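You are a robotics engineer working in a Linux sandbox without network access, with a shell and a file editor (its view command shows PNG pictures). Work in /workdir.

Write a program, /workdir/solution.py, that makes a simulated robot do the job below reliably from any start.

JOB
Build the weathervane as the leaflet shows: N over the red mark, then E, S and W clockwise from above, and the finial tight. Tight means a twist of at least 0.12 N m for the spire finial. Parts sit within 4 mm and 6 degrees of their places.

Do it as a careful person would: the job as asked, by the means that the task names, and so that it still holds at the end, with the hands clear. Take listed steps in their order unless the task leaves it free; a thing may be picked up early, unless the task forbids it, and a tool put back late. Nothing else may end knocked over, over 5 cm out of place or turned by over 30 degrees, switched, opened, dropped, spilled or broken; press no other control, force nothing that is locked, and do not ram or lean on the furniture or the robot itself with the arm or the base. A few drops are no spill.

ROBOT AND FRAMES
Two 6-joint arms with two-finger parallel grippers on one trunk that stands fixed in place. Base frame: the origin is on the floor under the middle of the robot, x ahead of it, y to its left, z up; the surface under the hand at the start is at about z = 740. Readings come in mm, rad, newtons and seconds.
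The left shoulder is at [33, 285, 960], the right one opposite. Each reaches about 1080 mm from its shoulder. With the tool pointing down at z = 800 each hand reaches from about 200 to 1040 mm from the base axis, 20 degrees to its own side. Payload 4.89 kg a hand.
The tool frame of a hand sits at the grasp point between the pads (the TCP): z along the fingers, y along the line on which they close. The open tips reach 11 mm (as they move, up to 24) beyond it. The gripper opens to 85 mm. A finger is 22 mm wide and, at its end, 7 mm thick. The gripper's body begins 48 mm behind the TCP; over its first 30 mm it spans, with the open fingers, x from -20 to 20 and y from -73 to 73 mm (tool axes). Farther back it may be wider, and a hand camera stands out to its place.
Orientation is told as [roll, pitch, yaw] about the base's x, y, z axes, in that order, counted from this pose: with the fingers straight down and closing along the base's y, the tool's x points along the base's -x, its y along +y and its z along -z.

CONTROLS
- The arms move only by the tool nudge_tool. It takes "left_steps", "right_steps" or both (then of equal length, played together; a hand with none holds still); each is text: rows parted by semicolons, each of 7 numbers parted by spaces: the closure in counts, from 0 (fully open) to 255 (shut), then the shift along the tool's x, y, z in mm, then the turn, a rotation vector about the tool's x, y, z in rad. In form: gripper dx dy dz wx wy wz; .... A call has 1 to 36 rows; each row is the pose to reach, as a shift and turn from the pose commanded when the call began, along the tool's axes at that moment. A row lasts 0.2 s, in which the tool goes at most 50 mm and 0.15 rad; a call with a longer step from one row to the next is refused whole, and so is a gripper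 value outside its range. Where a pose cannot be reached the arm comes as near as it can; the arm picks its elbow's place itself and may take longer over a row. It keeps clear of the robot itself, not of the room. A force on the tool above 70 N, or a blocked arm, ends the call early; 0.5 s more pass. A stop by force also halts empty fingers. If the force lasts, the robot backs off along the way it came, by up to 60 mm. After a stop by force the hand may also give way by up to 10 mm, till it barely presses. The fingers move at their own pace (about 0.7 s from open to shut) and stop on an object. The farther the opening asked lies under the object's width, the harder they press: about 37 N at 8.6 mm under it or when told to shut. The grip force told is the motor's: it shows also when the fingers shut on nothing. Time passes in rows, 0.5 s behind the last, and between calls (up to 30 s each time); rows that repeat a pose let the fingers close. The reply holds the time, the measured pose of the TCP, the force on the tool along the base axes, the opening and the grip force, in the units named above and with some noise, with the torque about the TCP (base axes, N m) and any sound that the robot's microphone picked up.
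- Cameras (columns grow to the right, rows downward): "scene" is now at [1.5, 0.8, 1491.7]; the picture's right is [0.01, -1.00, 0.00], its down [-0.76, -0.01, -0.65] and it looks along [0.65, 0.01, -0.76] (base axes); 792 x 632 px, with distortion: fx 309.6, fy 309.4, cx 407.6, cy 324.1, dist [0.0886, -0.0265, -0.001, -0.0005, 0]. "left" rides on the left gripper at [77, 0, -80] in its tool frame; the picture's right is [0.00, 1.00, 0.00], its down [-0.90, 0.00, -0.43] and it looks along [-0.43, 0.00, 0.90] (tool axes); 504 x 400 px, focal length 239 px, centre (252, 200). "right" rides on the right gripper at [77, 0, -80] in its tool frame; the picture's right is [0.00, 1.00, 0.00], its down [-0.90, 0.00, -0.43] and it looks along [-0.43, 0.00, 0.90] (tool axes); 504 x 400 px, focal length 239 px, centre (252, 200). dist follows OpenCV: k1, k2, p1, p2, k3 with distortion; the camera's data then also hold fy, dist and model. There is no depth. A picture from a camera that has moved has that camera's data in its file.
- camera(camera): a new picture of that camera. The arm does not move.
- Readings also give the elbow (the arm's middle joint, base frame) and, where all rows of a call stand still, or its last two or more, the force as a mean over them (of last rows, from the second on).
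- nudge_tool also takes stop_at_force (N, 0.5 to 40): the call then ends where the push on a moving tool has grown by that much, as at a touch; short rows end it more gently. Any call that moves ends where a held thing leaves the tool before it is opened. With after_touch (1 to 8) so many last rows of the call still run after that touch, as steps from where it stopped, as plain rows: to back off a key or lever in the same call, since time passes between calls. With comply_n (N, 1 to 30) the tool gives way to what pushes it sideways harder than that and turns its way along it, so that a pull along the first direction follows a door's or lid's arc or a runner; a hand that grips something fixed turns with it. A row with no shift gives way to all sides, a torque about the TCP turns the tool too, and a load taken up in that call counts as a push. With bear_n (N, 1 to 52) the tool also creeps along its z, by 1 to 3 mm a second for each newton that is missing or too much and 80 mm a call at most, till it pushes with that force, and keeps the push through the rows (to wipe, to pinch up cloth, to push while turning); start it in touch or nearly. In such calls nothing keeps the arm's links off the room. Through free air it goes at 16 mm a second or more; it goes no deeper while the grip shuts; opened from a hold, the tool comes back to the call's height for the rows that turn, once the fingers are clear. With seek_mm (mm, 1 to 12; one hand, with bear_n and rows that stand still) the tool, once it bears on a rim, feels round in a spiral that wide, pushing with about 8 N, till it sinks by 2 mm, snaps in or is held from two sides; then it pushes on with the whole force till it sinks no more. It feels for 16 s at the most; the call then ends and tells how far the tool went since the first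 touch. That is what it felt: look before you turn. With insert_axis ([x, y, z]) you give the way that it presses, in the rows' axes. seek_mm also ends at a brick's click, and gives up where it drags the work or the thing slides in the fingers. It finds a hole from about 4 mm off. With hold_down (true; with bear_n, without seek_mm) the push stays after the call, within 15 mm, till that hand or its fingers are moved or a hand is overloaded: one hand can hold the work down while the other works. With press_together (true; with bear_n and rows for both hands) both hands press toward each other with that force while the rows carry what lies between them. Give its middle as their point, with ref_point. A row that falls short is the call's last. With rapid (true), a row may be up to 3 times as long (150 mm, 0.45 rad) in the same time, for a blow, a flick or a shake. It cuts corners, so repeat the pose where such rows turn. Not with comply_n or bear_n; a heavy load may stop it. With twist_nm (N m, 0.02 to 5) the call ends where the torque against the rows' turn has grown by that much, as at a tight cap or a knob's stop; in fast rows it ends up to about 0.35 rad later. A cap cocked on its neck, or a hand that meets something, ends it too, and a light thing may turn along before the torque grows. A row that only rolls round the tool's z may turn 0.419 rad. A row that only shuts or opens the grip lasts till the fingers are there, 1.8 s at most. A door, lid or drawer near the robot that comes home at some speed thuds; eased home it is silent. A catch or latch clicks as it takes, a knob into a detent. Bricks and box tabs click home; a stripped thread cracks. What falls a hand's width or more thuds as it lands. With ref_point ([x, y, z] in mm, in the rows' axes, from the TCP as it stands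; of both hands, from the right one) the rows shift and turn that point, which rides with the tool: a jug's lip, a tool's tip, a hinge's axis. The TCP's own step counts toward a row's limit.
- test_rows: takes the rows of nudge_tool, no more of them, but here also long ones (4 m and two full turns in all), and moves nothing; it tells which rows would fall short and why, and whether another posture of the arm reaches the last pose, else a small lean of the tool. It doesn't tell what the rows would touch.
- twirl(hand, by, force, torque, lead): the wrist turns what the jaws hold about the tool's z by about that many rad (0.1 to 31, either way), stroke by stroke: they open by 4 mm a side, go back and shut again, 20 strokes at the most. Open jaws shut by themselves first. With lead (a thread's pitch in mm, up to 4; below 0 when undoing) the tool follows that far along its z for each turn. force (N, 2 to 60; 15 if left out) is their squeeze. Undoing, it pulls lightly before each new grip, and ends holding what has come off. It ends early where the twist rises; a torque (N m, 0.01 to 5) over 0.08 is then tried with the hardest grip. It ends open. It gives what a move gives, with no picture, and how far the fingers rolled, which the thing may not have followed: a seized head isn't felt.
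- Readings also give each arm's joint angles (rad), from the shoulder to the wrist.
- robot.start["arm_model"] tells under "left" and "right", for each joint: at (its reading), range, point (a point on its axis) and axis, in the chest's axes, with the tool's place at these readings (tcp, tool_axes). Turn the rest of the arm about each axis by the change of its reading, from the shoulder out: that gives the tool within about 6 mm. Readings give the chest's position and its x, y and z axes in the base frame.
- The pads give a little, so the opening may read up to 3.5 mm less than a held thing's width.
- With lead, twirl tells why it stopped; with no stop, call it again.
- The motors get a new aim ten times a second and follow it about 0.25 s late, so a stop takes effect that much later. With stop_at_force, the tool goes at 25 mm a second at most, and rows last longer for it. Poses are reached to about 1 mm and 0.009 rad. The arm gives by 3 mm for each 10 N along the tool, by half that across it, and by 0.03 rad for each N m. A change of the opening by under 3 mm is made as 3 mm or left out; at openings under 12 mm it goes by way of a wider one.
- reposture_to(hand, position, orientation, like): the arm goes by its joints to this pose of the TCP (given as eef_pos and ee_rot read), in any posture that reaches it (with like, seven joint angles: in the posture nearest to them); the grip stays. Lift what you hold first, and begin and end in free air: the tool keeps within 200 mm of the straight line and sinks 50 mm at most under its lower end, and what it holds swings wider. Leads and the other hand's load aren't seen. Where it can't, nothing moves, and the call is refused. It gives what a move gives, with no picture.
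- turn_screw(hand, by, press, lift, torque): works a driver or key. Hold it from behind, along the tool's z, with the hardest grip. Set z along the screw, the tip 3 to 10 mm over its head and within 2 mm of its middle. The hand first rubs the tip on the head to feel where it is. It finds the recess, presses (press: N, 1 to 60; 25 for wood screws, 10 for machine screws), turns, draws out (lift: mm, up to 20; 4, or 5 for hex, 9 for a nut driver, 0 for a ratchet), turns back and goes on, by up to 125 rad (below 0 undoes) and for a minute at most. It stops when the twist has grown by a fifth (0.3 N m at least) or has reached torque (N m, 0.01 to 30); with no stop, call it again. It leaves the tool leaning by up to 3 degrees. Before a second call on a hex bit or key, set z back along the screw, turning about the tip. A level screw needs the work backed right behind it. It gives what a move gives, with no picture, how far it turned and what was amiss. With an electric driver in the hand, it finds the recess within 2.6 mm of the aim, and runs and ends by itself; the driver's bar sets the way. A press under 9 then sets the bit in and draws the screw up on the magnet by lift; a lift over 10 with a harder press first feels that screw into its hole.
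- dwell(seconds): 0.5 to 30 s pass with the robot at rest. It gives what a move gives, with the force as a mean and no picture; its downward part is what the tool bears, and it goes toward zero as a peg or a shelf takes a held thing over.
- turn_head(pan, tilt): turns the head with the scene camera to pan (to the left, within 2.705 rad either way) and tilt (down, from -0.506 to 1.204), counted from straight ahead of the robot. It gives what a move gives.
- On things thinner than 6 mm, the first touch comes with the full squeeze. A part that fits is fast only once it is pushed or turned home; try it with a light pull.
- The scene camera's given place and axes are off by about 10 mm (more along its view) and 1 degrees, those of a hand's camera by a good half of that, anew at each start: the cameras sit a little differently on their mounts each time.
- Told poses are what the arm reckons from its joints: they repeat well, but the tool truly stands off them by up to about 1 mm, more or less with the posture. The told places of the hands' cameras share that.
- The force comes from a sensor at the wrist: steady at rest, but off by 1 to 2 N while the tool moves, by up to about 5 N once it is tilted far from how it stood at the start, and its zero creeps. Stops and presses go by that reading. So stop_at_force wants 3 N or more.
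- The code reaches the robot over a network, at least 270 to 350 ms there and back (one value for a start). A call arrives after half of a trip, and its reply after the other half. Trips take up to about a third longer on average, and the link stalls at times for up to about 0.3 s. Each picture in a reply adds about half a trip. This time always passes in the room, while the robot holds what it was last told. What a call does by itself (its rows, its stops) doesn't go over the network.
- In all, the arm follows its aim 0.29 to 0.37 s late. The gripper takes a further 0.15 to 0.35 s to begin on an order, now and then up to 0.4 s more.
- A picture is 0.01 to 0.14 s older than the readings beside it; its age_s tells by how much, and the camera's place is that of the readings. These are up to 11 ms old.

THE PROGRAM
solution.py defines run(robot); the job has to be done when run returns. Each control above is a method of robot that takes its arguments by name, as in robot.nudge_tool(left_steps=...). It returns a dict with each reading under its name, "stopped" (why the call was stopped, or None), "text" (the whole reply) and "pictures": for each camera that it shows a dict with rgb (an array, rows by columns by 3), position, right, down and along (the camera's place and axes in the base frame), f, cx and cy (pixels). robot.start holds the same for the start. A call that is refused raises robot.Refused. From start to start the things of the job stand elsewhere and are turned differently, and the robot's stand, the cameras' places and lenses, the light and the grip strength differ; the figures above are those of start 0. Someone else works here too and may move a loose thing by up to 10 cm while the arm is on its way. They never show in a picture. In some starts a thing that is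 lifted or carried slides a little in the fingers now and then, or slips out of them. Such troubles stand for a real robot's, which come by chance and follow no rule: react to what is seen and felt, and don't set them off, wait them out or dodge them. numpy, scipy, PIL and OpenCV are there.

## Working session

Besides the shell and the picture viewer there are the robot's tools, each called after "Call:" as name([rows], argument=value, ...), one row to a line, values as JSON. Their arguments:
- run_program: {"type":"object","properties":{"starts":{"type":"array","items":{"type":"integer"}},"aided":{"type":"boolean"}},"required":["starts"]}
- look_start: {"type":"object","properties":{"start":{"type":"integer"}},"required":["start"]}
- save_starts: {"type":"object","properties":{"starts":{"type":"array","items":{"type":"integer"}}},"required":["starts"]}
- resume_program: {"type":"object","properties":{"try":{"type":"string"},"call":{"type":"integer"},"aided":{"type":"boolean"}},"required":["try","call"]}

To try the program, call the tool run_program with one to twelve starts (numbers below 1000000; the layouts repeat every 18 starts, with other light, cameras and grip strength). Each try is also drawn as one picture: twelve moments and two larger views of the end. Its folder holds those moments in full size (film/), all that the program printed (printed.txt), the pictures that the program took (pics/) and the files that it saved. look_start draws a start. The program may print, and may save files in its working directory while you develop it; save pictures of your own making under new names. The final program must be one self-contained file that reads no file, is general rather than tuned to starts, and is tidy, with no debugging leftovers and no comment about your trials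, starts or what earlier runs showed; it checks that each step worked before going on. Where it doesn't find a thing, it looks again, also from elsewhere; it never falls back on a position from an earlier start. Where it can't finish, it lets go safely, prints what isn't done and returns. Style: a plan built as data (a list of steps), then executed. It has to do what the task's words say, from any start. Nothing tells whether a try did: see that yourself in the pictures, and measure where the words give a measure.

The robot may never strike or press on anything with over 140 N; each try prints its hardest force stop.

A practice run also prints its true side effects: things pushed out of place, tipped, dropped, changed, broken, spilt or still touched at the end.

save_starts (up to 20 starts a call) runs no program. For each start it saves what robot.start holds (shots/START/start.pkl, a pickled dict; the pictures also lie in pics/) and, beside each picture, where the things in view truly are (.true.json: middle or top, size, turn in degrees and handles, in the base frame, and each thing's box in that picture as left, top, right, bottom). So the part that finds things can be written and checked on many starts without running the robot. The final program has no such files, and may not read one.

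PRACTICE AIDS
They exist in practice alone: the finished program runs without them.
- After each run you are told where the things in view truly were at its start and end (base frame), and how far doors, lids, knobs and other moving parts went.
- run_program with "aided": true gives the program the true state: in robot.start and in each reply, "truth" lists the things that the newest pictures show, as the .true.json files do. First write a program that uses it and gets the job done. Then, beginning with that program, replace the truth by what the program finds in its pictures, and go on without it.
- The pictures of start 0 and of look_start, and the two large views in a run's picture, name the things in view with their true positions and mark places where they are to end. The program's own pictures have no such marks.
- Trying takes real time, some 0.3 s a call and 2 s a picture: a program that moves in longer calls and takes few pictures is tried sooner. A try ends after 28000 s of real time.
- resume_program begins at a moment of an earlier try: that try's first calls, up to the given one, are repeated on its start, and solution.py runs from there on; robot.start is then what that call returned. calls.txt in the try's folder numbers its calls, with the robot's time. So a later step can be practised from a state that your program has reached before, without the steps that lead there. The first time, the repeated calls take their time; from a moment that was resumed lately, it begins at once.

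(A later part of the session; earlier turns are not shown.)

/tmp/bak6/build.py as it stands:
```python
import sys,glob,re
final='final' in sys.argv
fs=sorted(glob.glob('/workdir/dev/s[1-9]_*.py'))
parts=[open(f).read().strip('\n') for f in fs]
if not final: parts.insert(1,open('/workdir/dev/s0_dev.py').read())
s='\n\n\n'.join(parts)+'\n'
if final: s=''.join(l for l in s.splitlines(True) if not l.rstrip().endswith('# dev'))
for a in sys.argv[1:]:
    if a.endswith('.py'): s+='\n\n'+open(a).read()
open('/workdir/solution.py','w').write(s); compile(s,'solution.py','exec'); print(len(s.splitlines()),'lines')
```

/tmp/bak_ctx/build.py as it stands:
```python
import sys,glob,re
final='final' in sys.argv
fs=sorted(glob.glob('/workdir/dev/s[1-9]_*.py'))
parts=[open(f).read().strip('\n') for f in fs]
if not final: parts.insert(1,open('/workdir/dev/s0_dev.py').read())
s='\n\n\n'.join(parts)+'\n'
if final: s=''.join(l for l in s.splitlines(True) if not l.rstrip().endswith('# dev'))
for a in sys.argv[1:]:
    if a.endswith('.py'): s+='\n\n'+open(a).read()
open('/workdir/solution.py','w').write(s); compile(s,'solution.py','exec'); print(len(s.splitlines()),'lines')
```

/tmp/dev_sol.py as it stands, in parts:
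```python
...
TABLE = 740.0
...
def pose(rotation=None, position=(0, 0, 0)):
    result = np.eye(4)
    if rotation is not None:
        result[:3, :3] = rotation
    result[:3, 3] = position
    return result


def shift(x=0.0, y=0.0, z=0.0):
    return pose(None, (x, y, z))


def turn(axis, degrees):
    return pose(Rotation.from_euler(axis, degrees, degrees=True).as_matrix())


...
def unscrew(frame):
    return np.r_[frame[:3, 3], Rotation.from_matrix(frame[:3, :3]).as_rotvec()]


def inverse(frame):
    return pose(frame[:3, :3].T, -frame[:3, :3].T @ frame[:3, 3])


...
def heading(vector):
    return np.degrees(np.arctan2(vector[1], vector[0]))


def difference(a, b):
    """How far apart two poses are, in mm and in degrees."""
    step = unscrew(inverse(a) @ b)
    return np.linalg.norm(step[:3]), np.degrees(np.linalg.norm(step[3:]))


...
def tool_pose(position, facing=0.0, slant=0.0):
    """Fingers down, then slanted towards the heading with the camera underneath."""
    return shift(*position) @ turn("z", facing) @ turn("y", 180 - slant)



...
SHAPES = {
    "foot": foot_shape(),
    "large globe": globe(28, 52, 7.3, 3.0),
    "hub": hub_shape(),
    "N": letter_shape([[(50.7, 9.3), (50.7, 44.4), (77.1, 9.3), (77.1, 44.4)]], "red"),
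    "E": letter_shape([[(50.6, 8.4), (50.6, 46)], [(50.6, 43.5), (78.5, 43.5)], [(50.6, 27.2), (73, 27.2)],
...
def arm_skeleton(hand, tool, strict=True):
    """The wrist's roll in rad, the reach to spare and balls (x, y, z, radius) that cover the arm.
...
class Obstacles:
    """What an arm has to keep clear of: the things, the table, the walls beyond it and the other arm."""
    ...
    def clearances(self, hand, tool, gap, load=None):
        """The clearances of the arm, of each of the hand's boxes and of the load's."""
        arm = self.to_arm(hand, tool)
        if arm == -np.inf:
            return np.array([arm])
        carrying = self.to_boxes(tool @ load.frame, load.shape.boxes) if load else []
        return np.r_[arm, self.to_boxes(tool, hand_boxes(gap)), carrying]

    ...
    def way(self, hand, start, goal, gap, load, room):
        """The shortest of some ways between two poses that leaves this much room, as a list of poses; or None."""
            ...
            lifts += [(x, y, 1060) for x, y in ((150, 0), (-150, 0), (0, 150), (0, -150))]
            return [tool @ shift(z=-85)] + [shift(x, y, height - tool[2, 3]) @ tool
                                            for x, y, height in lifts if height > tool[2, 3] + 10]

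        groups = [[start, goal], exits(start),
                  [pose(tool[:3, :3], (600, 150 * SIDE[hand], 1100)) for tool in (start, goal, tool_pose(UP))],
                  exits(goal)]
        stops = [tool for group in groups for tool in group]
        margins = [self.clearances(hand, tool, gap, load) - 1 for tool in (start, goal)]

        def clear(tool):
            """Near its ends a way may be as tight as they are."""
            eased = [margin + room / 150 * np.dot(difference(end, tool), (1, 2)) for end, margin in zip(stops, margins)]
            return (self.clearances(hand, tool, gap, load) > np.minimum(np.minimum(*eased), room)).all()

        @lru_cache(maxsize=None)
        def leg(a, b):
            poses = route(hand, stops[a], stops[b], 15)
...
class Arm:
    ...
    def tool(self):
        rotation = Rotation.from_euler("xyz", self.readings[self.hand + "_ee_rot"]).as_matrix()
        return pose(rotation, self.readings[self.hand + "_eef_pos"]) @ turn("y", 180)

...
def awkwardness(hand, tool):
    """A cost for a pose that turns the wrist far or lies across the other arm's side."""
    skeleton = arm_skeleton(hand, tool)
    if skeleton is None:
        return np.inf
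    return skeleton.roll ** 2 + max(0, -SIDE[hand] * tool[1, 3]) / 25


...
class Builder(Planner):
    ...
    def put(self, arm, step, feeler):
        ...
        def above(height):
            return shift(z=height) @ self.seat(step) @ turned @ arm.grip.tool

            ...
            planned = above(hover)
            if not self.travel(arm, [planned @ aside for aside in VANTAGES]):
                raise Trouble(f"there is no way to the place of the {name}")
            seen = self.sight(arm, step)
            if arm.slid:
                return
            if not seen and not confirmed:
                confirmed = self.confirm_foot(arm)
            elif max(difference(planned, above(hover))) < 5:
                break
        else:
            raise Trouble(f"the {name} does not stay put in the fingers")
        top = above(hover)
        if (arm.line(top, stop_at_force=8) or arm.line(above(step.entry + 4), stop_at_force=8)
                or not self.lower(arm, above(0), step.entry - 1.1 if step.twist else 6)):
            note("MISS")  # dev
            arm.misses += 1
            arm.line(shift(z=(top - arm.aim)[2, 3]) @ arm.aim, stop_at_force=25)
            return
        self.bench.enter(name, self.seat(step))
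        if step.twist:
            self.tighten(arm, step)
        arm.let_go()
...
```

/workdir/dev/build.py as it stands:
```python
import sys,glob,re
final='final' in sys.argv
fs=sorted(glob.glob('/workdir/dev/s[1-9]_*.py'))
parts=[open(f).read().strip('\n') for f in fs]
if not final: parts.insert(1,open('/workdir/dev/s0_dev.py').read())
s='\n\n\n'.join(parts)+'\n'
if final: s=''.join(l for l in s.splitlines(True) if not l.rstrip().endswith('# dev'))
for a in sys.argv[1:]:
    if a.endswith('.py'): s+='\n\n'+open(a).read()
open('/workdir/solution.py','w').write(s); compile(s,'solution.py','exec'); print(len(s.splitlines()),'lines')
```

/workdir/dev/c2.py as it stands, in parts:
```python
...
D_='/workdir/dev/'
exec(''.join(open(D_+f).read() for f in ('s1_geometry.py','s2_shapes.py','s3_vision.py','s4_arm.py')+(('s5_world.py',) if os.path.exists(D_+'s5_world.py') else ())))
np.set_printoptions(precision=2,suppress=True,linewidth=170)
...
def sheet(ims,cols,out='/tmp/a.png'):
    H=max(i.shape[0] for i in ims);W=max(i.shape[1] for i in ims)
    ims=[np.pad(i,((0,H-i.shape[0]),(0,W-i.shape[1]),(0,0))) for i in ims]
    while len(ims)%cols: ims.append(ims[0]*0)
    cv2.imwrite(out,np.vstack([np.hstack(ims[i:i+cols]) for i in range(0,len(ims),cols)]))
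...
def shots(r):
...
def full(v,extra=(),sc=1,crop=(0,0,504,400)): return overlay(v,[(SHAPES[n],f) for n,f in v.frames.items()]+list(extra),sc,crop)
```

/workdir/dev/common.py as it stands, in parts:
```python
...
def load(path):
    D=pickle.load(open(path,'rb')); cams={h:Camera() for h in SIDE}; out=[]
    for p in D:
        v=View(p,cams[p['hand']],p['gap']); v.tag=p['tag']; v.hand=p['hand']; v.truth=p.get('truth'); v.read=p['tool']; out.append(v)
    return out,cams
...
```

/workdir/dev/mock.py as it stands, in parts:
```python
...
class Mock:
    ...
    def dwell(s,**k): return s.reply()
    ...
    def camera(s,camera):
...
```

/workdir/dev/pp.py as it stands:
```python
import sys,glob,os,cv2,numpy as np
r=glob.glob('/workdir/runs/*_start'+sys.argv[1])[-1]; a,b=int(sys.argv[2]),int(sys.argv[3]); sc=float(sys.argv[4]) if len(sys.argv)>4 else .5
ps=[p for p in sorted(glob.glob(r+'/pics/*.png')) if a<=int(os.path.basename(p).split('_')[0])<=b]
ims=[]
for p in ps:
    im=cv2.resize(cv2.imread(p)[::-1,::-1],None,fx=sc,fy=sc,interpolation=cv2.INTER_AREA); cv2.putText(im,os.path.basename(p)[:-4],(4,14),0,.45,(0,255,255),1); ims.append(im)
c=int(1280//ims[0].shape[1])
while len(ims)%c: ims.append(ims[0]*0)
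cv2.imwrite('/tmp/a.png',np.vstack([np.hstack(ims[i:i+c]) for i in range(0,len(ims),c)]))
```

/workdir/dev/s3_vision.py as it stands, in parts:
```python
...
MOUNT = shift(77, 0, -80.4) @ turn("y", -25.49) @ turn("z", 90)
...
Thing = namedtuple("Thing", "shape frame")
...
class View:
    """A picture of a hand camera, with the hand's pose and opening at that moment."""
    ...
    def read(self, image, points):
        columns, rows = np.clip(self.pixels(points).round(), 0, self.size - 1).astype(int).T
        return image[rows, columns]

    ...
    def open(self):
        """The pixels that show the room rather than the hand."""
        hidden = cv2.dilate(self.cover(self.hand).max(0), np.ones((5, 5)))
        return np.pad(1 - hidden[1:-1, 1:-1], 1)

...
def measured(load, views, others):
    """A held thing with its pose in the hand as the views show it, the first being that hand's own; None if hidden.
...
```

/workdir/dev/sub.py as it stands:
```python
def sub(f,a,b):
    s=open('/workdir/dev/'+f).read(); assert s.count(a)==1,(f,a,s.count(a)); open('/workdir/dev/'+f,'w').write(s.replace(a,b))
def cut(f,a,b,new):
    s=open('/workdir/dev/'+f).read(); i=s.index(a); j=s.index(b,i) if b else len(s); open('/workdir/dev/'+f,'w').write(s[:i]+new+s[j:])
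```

View /workdir/runs/035_start132/film.png

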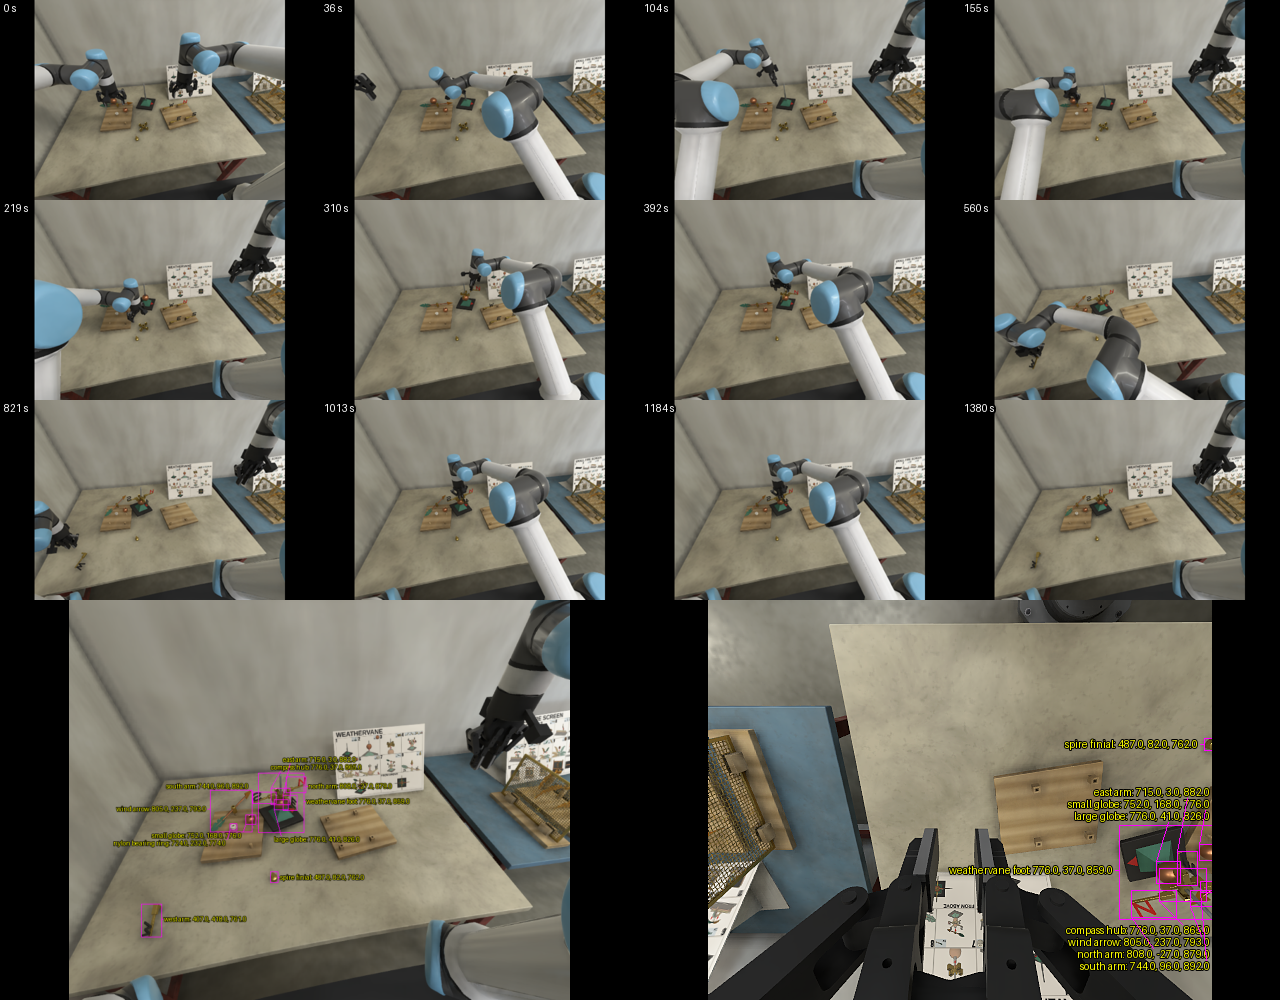

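```bash
cd /workdir; sed -n 240,310p runs/035_start132/calls.txt | awk '{printf "%s:%d ",$1,$2}'; echo; ls runs/035_start132/pics/*.png | xargs -n1 basename | awk -F_ '$1>=245 && $1<=400' | tr '\n' ' '; python dev/pp.py 132 255 335
```

```text
240:570 241:572 242:575 243:576 244:581 245:583 246:587 247:587 248:591 249:591 250:595 251:597 252:602 253:604 254:604 255:606 256:609 257:611 258:612 259:615 260:617 261:617 262:649 263:649 264:652 265:653 266:655 267:658 268:659 269:661 270:664 271:665 272:670 273:672 274:676 275:676 276:680 277:681 278:684 279:686 280:691 281:693 282:694 283:695 284:699 285:701 286:702 287:705 288:706 289:707 290:714 291:718 292:718 293:722 294:723 295:726 296:726 297:731 298:733 299:733 300:736 301:736 302:739 303:739 304:773 305:778 306:780 307:780 308:782 309:784 310:785 
245_left.png 249_right.png 252_right.png 255_right.png 262_right.png 264_right.png 269_right.png 271_left.png 275_right.png 287_left.png 290_left.png 295_right.png 302_right.png 305_right.png 317_left.png 319_left.png 325_right.png 332_right.png 335_right.png 338_right.png 340_right.png 343_left.png 345_left.png 347_left.png 352_right.png 364_left.png 366_left.png 370_left.png 377_left.png 380_left.png 391_left.png 393_left.png 396_left.png 
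```

View /tmp/a.png

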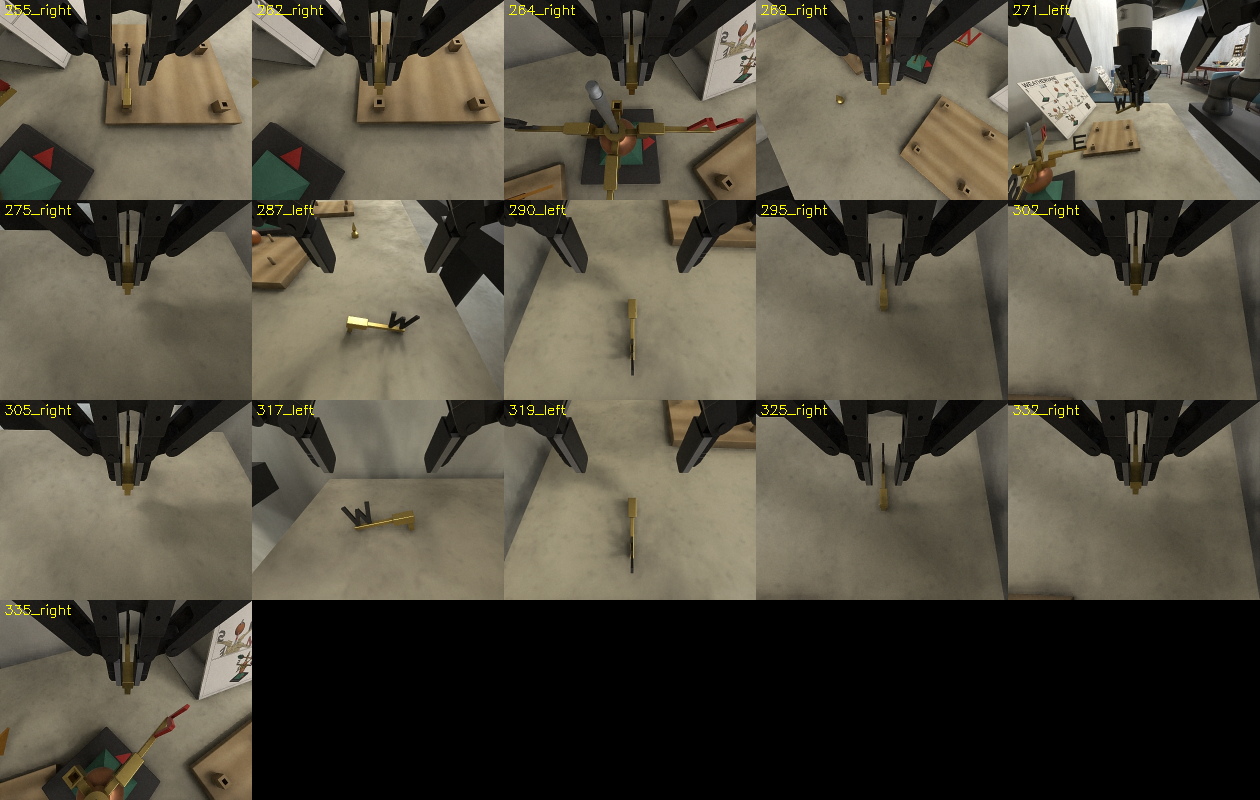

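```bash
cd /workdir; wc -l runs/035_start132/calls.txt; tail -n 2 runs/035_start132/calls.txt; cat runs/035_start132/pics/264_right.json | head -c 700; echo; python dev/pp.py 132 263 272 0.84
```

```text
607 runs/035_start132/calls.txt
606 1377.8 s nudge_tool
607 1379.4 s nudge_tool
{"position": [797.0, -11.8, 997.9], "right": [0.3451, 0.9385, 0.0112], "down": [0.8442, -0.3156, 0.4333], "along": [0.4102, -0.1401, -0.9012], "f": 238.7, "cx": 252.0, "cy": 200.0, "age_s": 0.117}
```

View /tmp/a.png

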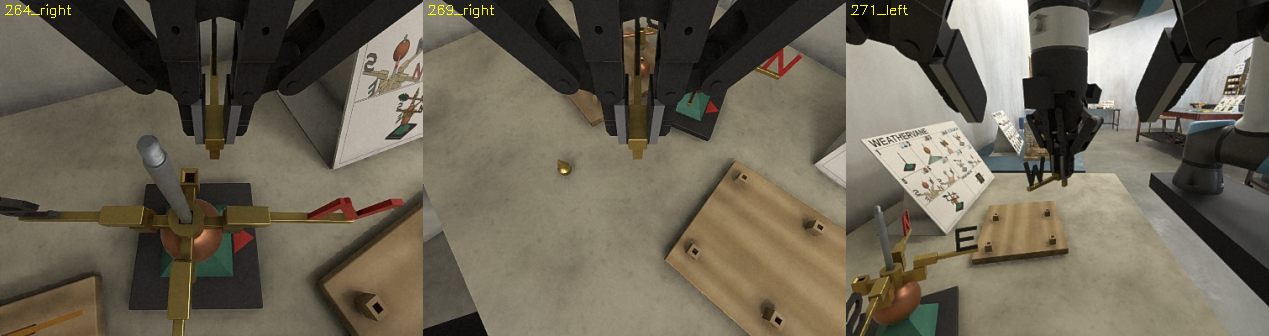

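```bash
cd /workdir/dev; python build.py; cat digest.py res.py
```

```text
2102 lines
"""python digest.py RUNPREFIX: notable lines of the logs"""
import sys,glob,re,numpy as np
for d in sorted(glob.glob(f'/workdir/runs/{sys.argv[1]}*')):
    L=open(d+'/log.txt').read().splitlines(); print('==',d.split('/')[-1],len(L))
    for l in L:
        t=l.split(' ',1)[1].strip(); show=False
        if re.match(r'TROUBLE|MISS|HANDOVER|no way|put STOP|slid|shown|load hidden|(left|right) LOST',t): show=True
        m=re.match(r'(update \d|load \d|before|check) (-?[\d.]+)',t)
        if m and float(m[2])<(0.42 if t[0]!='c' else 0.35): show=True
        m=re.match(r'(held|final|update|hub)\b.* d\[([^\]]*)\] tilt (\d+)/(\d+) yaw (-?[\d.]+)',t)
        if m:
            e=np.array(m[2].split(),float)
            if np.hypot(*e[:2])>1.6 or abs(e[2])>3.2 or abs(float(m[5]))>2.5 or (abs(int(m[3])-int(m[4]))>4 and int(m[3])+int(m[4])<170): show=True
        m=re.match(r'lower \w+ \[([^\]]*)\] \[([^\]]*)\]',t)
        if m:
            f,e=(np.array(x.split(),float) for x in m.groups())
            if np.hypot(*f[:2])>7 or f[2]>16 or e[2]>4: show=True
        if t.startswith('calibrate') and float(t.split()[3])<0.8: show=True
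        if t.startswith('find'):
            mm=re.search(r'\] \[([^\]]*)\]',t)
            if not mm or min(np.array(mm[1].split(),float))<0.45: show=True
        if show: print('  ',re.sub(r'\s+',' ',l)[:150])
"""python res.py RUN CALL [extra.py]: builds solution.py so that it resumes after a camera call of that run"""
import sys,glob,pickle,base64,subprocess
r=glob.glob(f'/workdir/runs/{sys.argv[1]}*')[0]; call=int(sys.argv[2]); S=[]; f=open(r+'/shots.pkl','rb')
try:
    while 1: S.append(pickle.load(f))
except EOFError: pass
n=sum(1 for l in open(r+'/calls.txt') if 'camera' in l and int(l.split()[0])<=call)
allc=sum(1 for l in open(r+'/calls.txt') if 'camera' in l); n-=allc-len(S)
last={p['hand']:p for p in S}; p=S[min(n,len(S)-1)] if len(sys.argv)>4 else S[n-1]
st=dict(frames=p['frames'],table=p.get('table',[[250,-660],[1070,656.]]),mounted=p.get('mounted',[]),cams={h:(last[h]['correction'],last[h]['tone']) for h in last},load=p['load'],hand=p['hand'])
open('/tmp/state.py','w').write(f'''STATE=pickle.loads(base64.b64decode({base64.b64encode(pickle.dumps(st))!r}))
def restore(self,*a):
    self.bench.frames=dict(STATE['frames']); self.bench.table=np.array(STATE['table']); self.bench.mounted=list(STATE['mounted']); self.floor=TABLE
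    for a in self.arms:
        if a.hand in STATE['cams']: a.camera.correction,a.camera.tone=STATE['cams'][a.hand]
        a.closure=255 if a.readings[a.hand+'_grip_force']>5 else int(np.clip(round(255*(1-a.gap/85)),0,255))
    self.bench.last_seen={{n:carried(f,SHAPES[n].middle) for n,f in self.bench.frames.items()}}
    self.active=[a for a in self.arms if a.hand==STATE['hand']][0]
    if STATE['load'] is not None:
        self.active.load=Thing(SHAPES[[s.part for s in PLAN if s.part not in self.bench.frames][0]],STATE['load']); self.active.width=self.active.gap; self.active.sure=STATE['load']
    SKIP.extend(STATE['mounted'])
SKIP=[]
_co=Builder.carry_out
def carry_out(self,step):
    if step.part in SKIP: SKIP.remove(step.part)
    else: _co(self,step)
Builder.carry_out=carry_out
Builder.survey=restore
''')
print(r,'shot',n-1,st['mounted']); subprocess.run(['python','/workdir/dev/build.py','/tmp/state.py']+sys.argv[3:4])
```

Call:
run_program(starts=[132], aided=true)

```text
start 132: the program ran to its end; ended at 1032 s after 380 calls; force stops 0; side effects: none; picture: runs/036_start132/film.png
truly, at the start (base frame, mm): weathervane foot middle [829.0, -1.0, 850.0], turned -110.0 degrees; large globe middle [890.0, 277.0, 767.0], turned -123.0 degrees; compass hub middle [577.0, 34.0, 753.0], turned -128.0 degrees; small globe middle [749.0, 167.0, 776.0], turned -175.0 degrees; nylon bearing ring middle [722.0, 231.0, 774.0], turned -93.0 degrees; wind arrow middle [808.0, 237.0, 793.0], turned -93.0 degrees; north arm middle [735.0, -301.0, 789.0], turned -80.0 degrees; east arm middle [566.0, -203.0, 789.0], turned -80.0 degrees; south arm middle [587.0, -326.0, 789.0], turned -80.0 degrees; west arm middle [714.0, -179.0, 789.0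], turned -80.0 degrees; spire finial middle [487.0, 82.0, 762.0], turned 12.0 degrees; globe board middle [712.0, 224.0, 766.0], turned -93.0 degrees; letter board middle [650.0, -247.0, 758.0], turned -80.0 degrees
truly, at the end (base frame, mm): weathervane foot middle [829.0, -1.0, 850.0], turned -110.0 degrees; large globe middle [829.0, -1.0, 816.0], turned -111.0 degrees; compass hub middle [829.0, -2.0, 855.0], turned -111.0 degrees; small globe middle [829.0, -2.0, 886.0], turned 98.0 degrees; nylon bearing ring middle [829.0, -2.0, 910.0], turned -124.0 degrees; wind arrow middle [831.0, 3.0, 937.0], turned -110.0 degrees; north arm middle [805.0, -66.0, 876.0], turned -111.0 degrees; east arm middle [765.0, 23.0, 876.0], turned 159.0 degrees; south arm middle [854.0, 63.0, 876.0], turned 69.0 degrees; west arm middle [895.0, -27.0, 876.0], turned -21.0 degrees; spire finial middle [829.0, -1.0, 972.0], turned 9.0 degrees
The weathervane is built and its finial is tight.
```

```bash
cd /workdir; python - <<'EOF'
import glob,os,json
r='runs/035_start132'
ps=sorted(p for p in glob.glob(r+'/pics/*.png') if not os.path.basename(p).startswith('000'))
C=[l.split() for l in open(r+'/calls.txt')]
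cams=[c for c in C if c[3]=='camera']
print(len(ps),len(cams))
m={c[0]:p for c,p in zip(cams,ps)}
for c in C:
    if 200<=int(c[0])<=250:
        p=m.get(c[0]); print(c[0],c[1],c[3][:3],(os.path.basename(p),json.load(open(p[:-3]+'json'))['position']) if p else '',end='\n' if p else ' | ')
EOF
grep -n "" runs/036_start132/log.txt | grep -A14 "move W" | cut -c1-170
```

```text
128 128
200 453.4 nud  | 201 454.7 dwe  | 202 456.7 nud  | 203 459.9 nud  | 204 461.9 nud  | 205 466.9 nud  | 206 467.2 cam ('243_left.png', [758.6, 139.4, 980.8])
207 471.6 nud  | 208 471.9 cam ('245_left.png', [840.3, 30.8, 1033.5])
209 473.8 nud  | 210 477.9 nud  | 211 481.4 nud  | 212 481.7 cam ('249_right.png', [593.2, -198.6, 895.7])
213 485.7 nud  | 214 486.1 cam ('252_right.png', [707.9, -143.7, 948.1])
215 488.9 nud  | 216 490.6 nud  | 217 490.9 cam ('255_right.png', [695.8, -78.1, 940.6])
218 492.5 dwe  | 219 495.9 nud  | 220 497.7 nud  | 221 499.1 nud  | 222 502.1 nud  | 223 503.4 dwe  | 224 503.7 cam ('262_right.png', [695.5, -74.8, 929.9])
225 508.8 nud  | 226 509.1 cam ('264_right.png', [797.0, -11.8, 997.9])
227 511.2 nud  | 228 512.6 nud  | 229 516.0 nud  | 230 516.3 cam ('269_right.png', [491.7, -118.9, 1081.7])
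231 520.5 nud  | 232 520.8 cam ('271_left.png', [540.2, 241.9, 1097.9])
233 525.4 nud  | 234 560.0 nud  | 235 560.3 cam ('275_right.png', [495.2, 400.8, 888.5])
236 562.8 nud  | 237 564.3 nud  | 238 565.6 dwe  | 239 568.6 nud  | 240 570.0 dwe  | 241 572.0 nud  | 242 575.2 nud  | 243 576.5 nud  | 244 581.7 nud  | 245 583.7 nud  | 246 587.4 nud  | 247 587.7 cam ('287_left.png', [404.5, 502.9, 911.0])
248 591.5 nud  | 249 591.8 cam ('290_left.png', [372.0, 421.7, 930.1])
250 595.1 nud  | 104:[59] move W right 35.20 [ 7.   0.  25.7] 12 slant 0
105:[60] before 0.59 [0.8 0.7]
106:[60] final [0.  0.1] W d[1.6 0.1 0.5] tilt 2/2 yaw -0.2
107:[60] gap 12.00 [-0.1  0.1 -0.3  0.1  0.2  0. ] [ 0.4  0.4 -1.6]
108:[60] weight W [2.2 0.  1.2]
109:[61] load 1 0.55 [-0.2  0.2 -0.1  0.  -0.1 -0. ]
110:[61]   held W d[0.6 0.1 0.5] tilt 1/1 yaw -0.2
111:[61] put direct [0. 0.]
112:[62] load 1 0.74 [-0.2  0.1 -0.   0.  -0.1 -0.1]
113:[62]   held W d[0.7 0.8 0.7] tilt 0/1 yaw -0.0
114:[62] update 1 0.80 [1.2 0. ] foot d[ 0.8 -0.1 -0.3] tilt 0/0 yaw 0.2
115:[62] hub hub d[1.1 1.2 0.1] tilt 1/1 yaw 0.2
116:[62] lower False [-1.4 -0.8  6.9] [-0.3 -0.3  1.7]
117:[64] update 2 0.91 [1.2 1.8] W d[ 0.9  0.7 -0.1] tilt 1/2 yaw 0.3
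118:[64] letter [40 16 14 87]
```

```bash
cd /workdir/dev; python - <<'EOF'
C=[l.split() for l in open('/workdir/runs/036_start132/calls.txt') if 'camera' in l]
print(C[61],C[62])
EOF
c=$(grep camera ../runs/036_start132/calls.txt | sed -n 63p | cut -d' ' -f1); python res.py 036 $c
```

```text
['230', '509.7', 's', 'camera'] ['232', '515.0', 's', 'camera']
2122 lines
/workdir/runs/036_start132 shot 62 ['large globe', 'hub', 'N', 'E', 'S']
```

Call:
resume_program(try="035_start132", call=226, aided=true)

```text
start 132: the program ran to its end; ended at 1016 s after 150 calls; force stops 0; side effects: none; picture: runs/037_start132/film.png
truly, at the start (base frame, mm): weathervane foot middle [829.0, -1.0, 850.0], turned -110.0 degrees; large globe middle [890.0, 277.0, 767.0], turned -123.0 degrees; compass hub middle [577.0, 34.0, 753.0], turned -128.0 degrees; small globe middle [749.0, 167.0, 776.0], turned -175.0 degrees; nylon bearing ring middle [722.0, 231.0, 774.0], turned -93.0 degrees; wind arrow middle [808.0, 237.0, 793.0], turned -93.0 degrees; north arm middle [735.0, -301.0, 789.0], turned -80.0 degrees; east arm middle [566.0, -203.0, 789.0], turned -80.0 degrees; south arm middle [587.0, -326.0, 789.0], turned -80.0 degrees; west arm middle [714.0, -179.0, 789.0], turned -80.0 degrees; spire finial middle [487.0, 82.0, 762.0], turned 12.0 degrees; globe board middle [712.0, 224.0, 766.0], turned -93.0 degrees; letter board middle [650.0, -247.0, 758.0], turned -80.0 degrees
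truly, at the end (base frame, mm): weathervane foot middle [829.0, -1.0, 850.0], turned -110.0 degrees; large globe middle [829.0, -1.0, 816.0], turned -121.0 degrees; compass hub middle [829.0, -2.0, 855.0], turned -111.0 degrees; small globe middle [829.0, -2.0, 886.0], turned 99.0 degrees; nylon bearing ring middle [829.0, -2.0, 910.0], turned -124.0 degrees; wind arrow middle [831.0, 3.0, 937.0], turned -110.0 degrees; north arm middle [804.0, -66.0, 876.0], turned -111.0 degrees; east arm middle [765.0, 23.0, 876.0], turned 159.0 degrees; south arm middle [854.0, 63.0, 876.0], turned 69.0 degrees; west arm middle [895.0, -27.0, 876.0], turned -21.0 degrees; spire finial middle [829.0, -1.0, 972.0], turned 10.0 degrees
The weathervane is built and its finial is tight.
```

```bash
cd /workdir; head -14 runs/037_start132/log.txt | cut -c1-170; sed -n 222,236p runs/037_start132/calls.txt | tr '\n' ';'; cd dev; cat > /tmp/v.py <<'EOF'
exec(open('/workdir/dev/c2.py').read())
note=print
a=cv2.imread('/workdir/runs/035_start132/pics/262_right.png')[::-1,::-1]; b=cv2.imread('/workdir/runs/035_start132/pics/264_right.png')[::-1,::-1]; c=cv2.imread('/workdir/runs/035_start132/pics/269_right.png')[::-1,::-1]; d=cv2.imread('/workdir/runs/035_start132/pics/271_left.png')[::-1,::-1]
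ims=[cv2.resize(i[60:240,200:310],None,fx=2.5,fy=2.5,interpolation=cv2.INTER_CUBIC) for i in (a,b,c)]+[cv2.resize(d[130:280,180:300],None,fx=3,fy=3,interpolation=cv2.INTER_CUBIC)]
cv2.imwrite('/tmp/a.png',np.hstack(ims))
EOF
python /tmp/v.py
```

```text
[-1] put direct [0. 0.]
[0] load 1 0.64 [-0.2  0.1  0.2  0.   0.  -0.1]
[0]   held W d[1.2 0.6 0.9] tilt 0/1 yaw 0.5
[0] update 1 0.75 [1. 0.] foot d[ 0.8 -0.3 -0.2] tilt 0/0 yaw 0.2
[0] hub hub d[ 0.9 -0.1  0.1] tilt 0/1 yaw 0.2
[0] lower False [-0.2  0.3  6.2] [-0.2  0.2  1.5]
[2] update 2 0.88 [1.1 2.1] W d[ 1.1  0.5 -0. ] tilt 2/2 yaw -0.2
[2] letter [40 17 15 87]
[4] update 2 0.88 [1.6 5.3] small globe d[-0.2 -0.1  0.7] tilt 3/0 yaw 0.0
[4] bore 1.12 0.98
[4] update 2 0.88 [0.7 1. ] small globe d[-0.2 -0.   0.6] tilt 4/0 yaw 0.0
[4] move small globe left 32.01 [-5.5  0.  27.5] 39 slant 30
[5] before 0.75 [0.9 1.1]
[5] final [0.2 1.3] small globe d[-0.1 -0.2  0. ] tilt 0/0 yaw 0.0
222 502.1 s nudge_tool;223 503.4 s dwell;224 503.7 s camera;225 508.8 s nudge_tool;226 509.1 s camera;227 511.3 s nudge_tool;228 511.6 s camera;229 514.1 s nudge_tool;230 515.6 s nudge_tool;231 516.9 s dwell;232 520.7 s nudge_tool;233 522.0 s dwell;234 524.0 s nudge_tool;235 526.5 s nudge_tool;236 528.5 s nudge_tool;
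```

View /tmp/a.png

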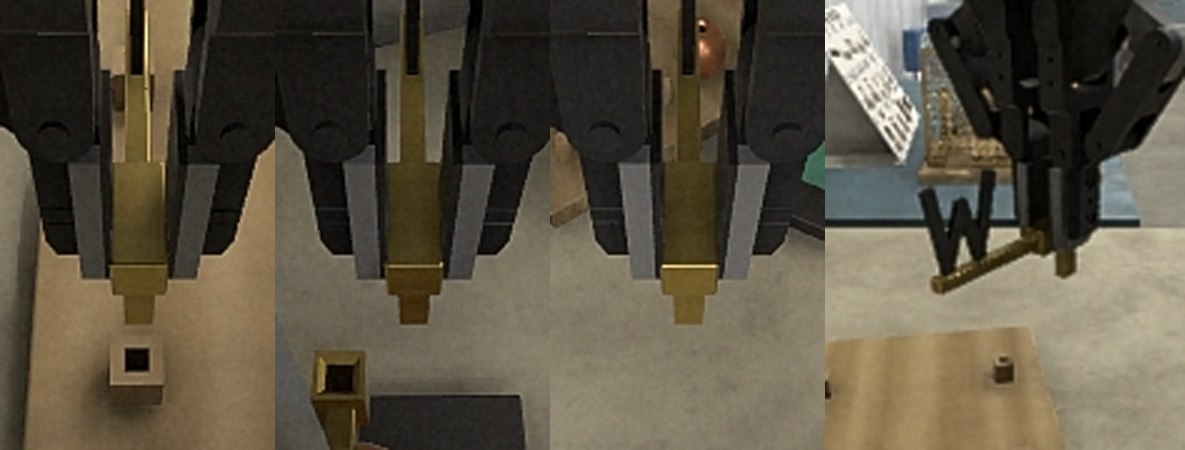

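```bash
cd /workdir/dev; cat > rv.py <<'EOF'
exec(open('/workdir/dev/c2.py').read())
def note(*a): pass
def raw(run,name,S,gap):
    """A view of a final-build run, with the calibration of a dev run S on the same start."""
    p=glob.glob(f'/workdir/runs/{run}/pics/{name}*.png')[0]; j=json.load(open(p[:-3]+'json')); hand='left' if 'left' in p else 'right'
    cam=next(S[i].camera for i in range(len(S)-1,0,-1) if S[i].p['hand']==hand)
    F=pose(np.c_[j['right'],j['down'],j['along']],j['position'])@inverse(MOUNT)
    return View(dict(j,rgb=cv2.imread(p)[:,:,::-1]),cam,F[:3,3],gap)
EOF
cat > /tmp/v.py <<'EOF'
exec(open('/workdir/dev/rv.py').read())
S=shots('036_start132'); fr=S[62].frames; load=Thing(SHAPES['W'],S[62].p['load'])
V=[raw('035_start132',n,S,g) for n,g in (('269',12),('271',85),('335',12))]
for v in V: v.frames=fr; print(v.tool[:3,3],v.tool[:3,2],heading(v.tool[:3,1]))
note=print
others=[Thing(SHAPES[n],f) for n,f in fr.items()]
V[1].hand+=V[0].hand
m=measured(load,V[:2],others); print(unscrew(inverse(load.frame)@m.frame))
sheet([full(V[0],[(m.shape,V[0].tool@m.frame)],.84),full(V[1],[(m.shape,V[0].tool@m.frame)],.84),full(V[2],(),.84)],3)
for n in ('275','287','295'): v=raw('035_start132',n,S,12); print(n,v.tool[:3,3],v.tool[:3,2],heading(v.tool[:3,1]))
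EOF
python /tmp/v.py
```

```text
[539.31 -60.8  999.54] [-0.02 -0.01 -1.  ] 140.1159295278281
[ 540.46  130.59 1095.76] [ 0.   -0.71 -0.71] 0.1375096068133538
[871.16 -36.75 917.43] [-0.01  0.01 -1.  ] 69.52979611348108
load 2 0.6939565613782194 [ 0.31 -0.05 -0.13  0.07  0.07  0.04]
[-0.33 -0.06  0.14 -0.    0.   -0.  ]
275 [418.57 400.71 807.75] [ 0.  0. -1.] -89.86821993949177
287 [404.57 407.74 853.23] [-0.   -0.26 -0.97] 0.19480489969857068
295 [415.23 417.87 835.47] [ 0.27  0.01 -0.96] -90.16617391209275
```

View /tmp/a.png

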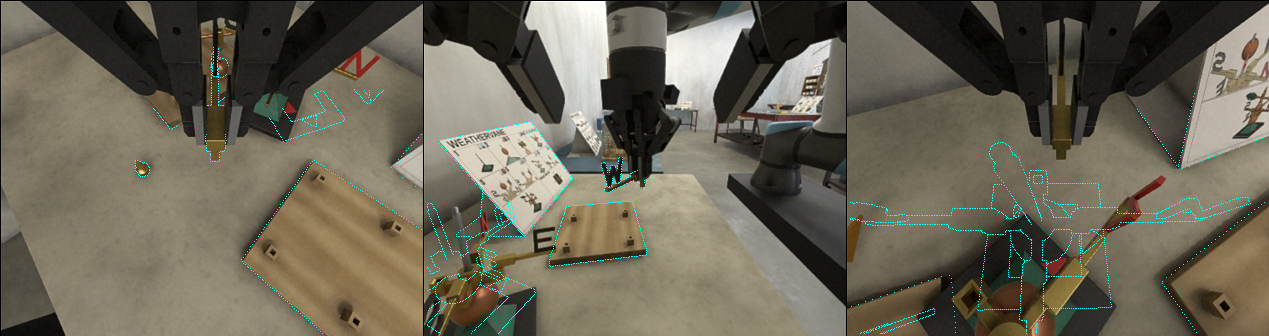

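```bash
cd /workdir; cat > solution.py <<'EOF'
def run(robot):
    s = robot.start
    print(s["stopped"], s.get("right_eef_pos"), s.get("right_ee_rot"), s.get("right_wrist_force"))
    print(s["text"][:300])
    p = robot.camera(camera="scene")
    print([(t["name"], t["centre"], t["yaw"], t["tilt"]) for t in p["truth"] if t["name"] in ("weathervane foot", "west arm")])
EOF
```

```text
(no output)
```

Call:
resume_program(try="035_start132", call=227, aided=true)

```text
start 132: the program ran to its end; ended at 512 s after 1 calls; force stops 0; side effects: wv west is still touched; picture: runs/038_start132/film.png
truly, at the start (base frame, mm): weathervane foot middle [829.0, -1.0, 850.0], turned -110.0 degrees; large globe middle [890.0, 277.0, 767.0], turned -123.0 degrees; compass hub middle [577.0, 34.0, 753.0], turned -128.0 degrees; small globe middle [749.0, 167.0, 776.0], turned -175.0 degrees; nylon bearing ring middle [722.0, 231.0, 774.0], turned -93.0 degrees; wind arrow middle [808.0, 237.0, 793.0], turned -93.0 degrees; north arm middle [735.0, -301.0, 789.0], turned -80.0 degrees; east arm middle [566.0, -203.0, 789.0], turned -80.0 degrees; south arm middle [587.0, -326.0, 789.0], turned -80.0 degrees; west arm middle [714.0, -179.0, 789.0], turned -80.0 degrees; spire finial middle [487.0, 82.0, 762.0], turned 12.0 degrees; globe board middle [712.0, 224.0, 766.0], turned -93.0 degrees; letter board middle [650.0, -247.0, 758.0], turned -80.0 degrees
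truly, at the end (base frame, mm): weathervane foot middle [829.0, -1.0, 850.0], turned -110.0 degrees; large globe middle [829.0, -1.0, 816.0], turned -121.0 degrees; compass hub middle [829.0, -1.0, 855.0], turned -111.0 degrees; small globe middle [749.0, 167.0, 776.0], turned -175.0 degrees; nylon bearing ring middle [722.0, 231.0, 774.0], turned -93.0 degrees; wind arrow middle [808.0, 237.0, 793.0], turned -93.0 degrees; north arm middle [805.0, -66.0, 876.0], turned -111.0 degrees; east arm middle [765.0, 23.0, 875.0], turned 159.0 degrees; south arm middle [854.0, 63.0, 876.0], turned 69.0 degrees; west arm middle [895.0, -35.0, 905.0], turned -21.0 degrees; spire finial middle [487.0, 82.0, 762.0], turned 12.0 degrees; globe board middle [712.0, 224.0, 766.0], turned -93.0 degrees; letter board middle [650.0, -248.0, 758.0], turned -80.0 degrees; weathervane leaflet middle [947.0, -422.0, 873.0], turned -90.0 degrees
None [866.9, -24.1, 918.4] [0.007, 0.025, -0.361] [0.9, -0.2, -1.6]
clock: 511.2
left_eef_pos: [449.7, 459.8, 1179.5]
left_ee_rot: [-0.002, 0.001, 0.002]
left_wrist_force: [-0.5, -0.8, 0.4]
left_ft_torque: [0.12, -0.05, 0.01]
left_finger_gap: 85.2
left_grip_force: 0.2
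left_joint angles: [-0.45, -0.286, 0.0, 1.717, 1.431, 1.571, -0.449]
left_elbow: [-45.1, 361.9, 136
[('weathervane foot', [829.0, -1.0, 850.0], -110.0, 0), ('west arm', [895.0, -35.0, 905.0], -21.0, 1)]
```

```bash
cd /workdir; cat > solution.py <<'EOF'
def run(robot):
    s = robot.start
    print([l for l in s["text"].splitlines() if not l.startswith(("left", "chest", "head"))], s["stopped"])
    print(robot.dwell(seconds=0.5)["right_eef_pos"])
EOF
```

```text
(no output)
```

Call:
resume_program(try="035_start132", call=228)

```text
start 132: the program ran to its end; ended at 514 s after 1 calls; force stops 0; side effects: wv west is still touched; picture: runs/039_start132/film.png
truly, at the start (base frame, mm): weathervane foot middle [829.0, -1.0, 850.0], turned -110.0 degrees; large globe middle [890.0, 277.0, 767.0], turned -123.0 degrees; compass hub middle [577.0, 34.0, 753.0], turned -128.0 degrees; small globe middle [749.0, 167.0, 776.0], turned -175.0 degrees; nylon bearing ring middle [722.0, 231.0, 774.0], turned -93.0 degrees; wind arrow middle [808.0, 237.0, 793.0], turned -93.0 degrees; north arm middle [735.0, -301.0, 789.0], turned -80.0 degrees; east arm middle [566.0, -203.0, 789.0], turned -80.0 degrees; south arm middle [587.0, -326.0, 789.0], turned -80.0 degrees; west arm middle [714.0, -179.0, 789.0], turned -80.0 degrees; spire finial middle [487.0, 82.0, 762.0], turned 12.0 degrees; globe board middle [712.0, 224.0, 766.0], turned -93.0 degrees; letter board middle [650.0, -247.0, 758.0], turned -80.0 degrees
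truly, at the end (base frame, mm): weathervane foot middle [829.0, -1.0, 850.0], turned -110.0 degrees; large globe middle [829.0, -1.0, 816.0], turned -121.0 degrees; compass hub middle [829.0, -1.0, 855.0], turned -111.0 degrees; small globe middle [749.0, 167.0, 776.0], turned -175.0 degrees; nylon bearing ring middle [722.0, 231.0, 774.0], turned -93.0 degrees; wind arrow middle [808.0, 237.0, 793.0], turned -93.0 degrees; north arm middle [805.0, -66.0, 876.0], turned -111.0 degrees; east arm middle [765.0, 23.0, 875.0], turned 159.0 degrees; south arm middle [854.0, 63.0, 876.0], turned 69.0 degrees; west arm middle [895.0, -35.0, 906.0], turned -21.0 degrees; spire finial middle [487.0, 82.0, 762.0], turned 12.0 degrees; globe board middle [712.0, 224.0, 766.0], turned -93.0 degrees; letter board middle [650.0, -248.0, 758.0], turned -80.0 degrees; weathervane leaflet middle [947.0, -422.0, 873.0], turned -90.0 degrees
['clock: 512.6', 'right_eef_pos: [866.9, -24.3, 919.4]', 'right_ee_rot: [0.007, 0.025, -0.361]', 'right_wrist_force: [0.6, -0.6, -1.9]', 'right_ft_torque: [0.11, 0.08, 0.02]', 'right_finger_gap: 12.0', 'right_grip_force: 39.2', 'right_joint angles: [0.3, 1.309, 0.0, 0.024, 1.318, 1.55, 0.661]', 'right_elbow: [450.1, -291.8, 1070.0]', "right joints allow a turn about the tool's z of: [2.269, -3.665]"] None
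[866.9, -24.3, 919.4]
```

```bash
cd /workdir/dev; cat > /tmp/e.py <<'EOF'
exec(open('/workdir/dev/sub.py').read())
sub('s4_arm.py',"        margins = [self.clearances(hand, tool, gap, load) - 1 for tool in (start, goal)]\n","        margins = [np.nan_to_num(self.clearances(hand, tool, gap, load), neginf=0) - 1 for tool in (start, goal)]\n")
sub('s6_grips.py','''    """A cost for a pose that turns the wrist far or lies across the other arm's side."""''','''    """A cost for a pose that turns the wrist far, stretches the arm or lies across the other arm's side."""''')
sub('s6_grips.py',"skeleton.roll ** 2 + max(0,","skeleton.roll ** 2 + max(0, 25 - skeleton.spare) + max(0,")
sub('s8_job.py',"            elif max(difference(planned, above(hover))) < 5:\n","            elif max(difference(planned, above(hover))) < 5 and arm_skeleton(arm.hand, above(hover)):\n")
sub('s8_job.py',"        top = above(hover)\n","        top = above(hover)\n        note(\"spare\", arm_skeleton(arm.hand, top).spare)  # dev\n")
EOF
python /tmp/e.py; python build.py; cp ../solution.py /tmp/dev_sol.py; cp final_v2.py ../solution.py; cat > /tmp/v.py <<'EOF'
exec(open('/workdir/dev/rv.py').read())
T=pose(Rotation.from_euler('xyz',[0.007,0.025,-0.361]).as_matrix(),[866.9,-24.3,919.4])@turn('y',180)
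print(arm_skeleton('right',T,False).spare, arm_skeleton('right',T))
S=shots('036_start132'); fr=S[62].frames; load=Thing(SHAPES['W'],S[62].p['load'])
things=[Thing(SHAPES[n],f) for n,f in fr.items()]
O=Obstacles(things,TABLE,S[62].p['table'],arm_skeleton('left',tool_pose((450,460,1180)),False).balls)
goal=raw('035_start132','269',S,12).tool
for d in (0,.5,1,2,4):
  T2=shift(d,d/2)@T
  for room in (15,5):
    w=O.way('right',T2,goal,12,load,room); print(d,arm_skeleton('right',T2) is None,room,w and (len(w),min(O.clearances('right',t,12,load).min() for t in w),w[0][:3,3]))
EOF
python /tmp/v.py
```

```text
2103 lines
0.7969201000835255 None
0 True 15 None
0 True 5 (20, np.float64(2.051428433144726), array([833.54, -40.01, 941.98]))
0.5 True 15 None
0.5 True 5 (20, np.float64(2.215317790096176), array([833.98, -39.79, 941.98]))
1 True 15 None
1 True 5 (20, np.float64(2.221103381728337), array([834.41, -39.58, 941.98]))
2 True 15 None
2 True 5 (20, np.float64(2.3166687147227716), array([835.29, -39.14, 941.98]))
4 True 15 None
4 True 5 (20, np.float64(2.9791241179765233), array([837.04, -38.26, 941.98]))
```

```bash
cd /workdir/dev; grep -n "floor" s4_arm.py s7_look.py s8_job.py res.py h_*.py drop.py | cut -c1-160; grep -n "to_arm\|Obstacles(" s[1-9]_*.py | cut -c1-170
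```

```text
s4_arm.py:69:    def __init__(self, things, floor=-np.inf, table=None, other_arm=None):
s4_arm.py:72:        self.floor = floor
s4_arm.py:85:        least = np.minimum(carried(frame, corners)[:, :, 2].min(1) - self.floor, 25)
s7_look.py:18:        self.floor = OVER_ALL
s7_look.py:31:        return Obstacles(things, self.floor, self.bench.table, arm_skeleton(other.hand, other_tool, False).balls)
s7_look.py:134:        self.floor, self.bench = OVER_ALL, Bench()
s7_look.py:143:        self.floor = OVER_PARTS
s7_look.py:153:        self.floor = OVER_ALL
s7_look.py:174:        self.floor = OVER_PARTS
s7_look.py:179:        self.floor = TABLE
res.py:13:    self.bench.frames=dict(STATE['frames']); self.bench.table=np.array(STATE['table']); self.bench.mounted=list(STATE['mounted']); self.floor=TABLE
s4_arm.py:95:    def to_arm(self, hand, tool):
s4_arm.py:113:        arm = self.to_arm(hand, tool)
s5_world.py:183:        rivals = Obstacles(self.things(names if names[0] in FLAT else [*names, *FLAT]))
s7_look.py:31:        return Obstacles(things, self.floor, self.bench.table, arm_skeleton(other.hand, other_tool, False).balls)
s8_job.py:43:        obstacles, shape = Obstacles(self.bench.things([name])), SHAPES[name]
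s8_job.py:100:        hand = Obstacles([Thing(hand_shape(round(gap), True), giving.tool)
```

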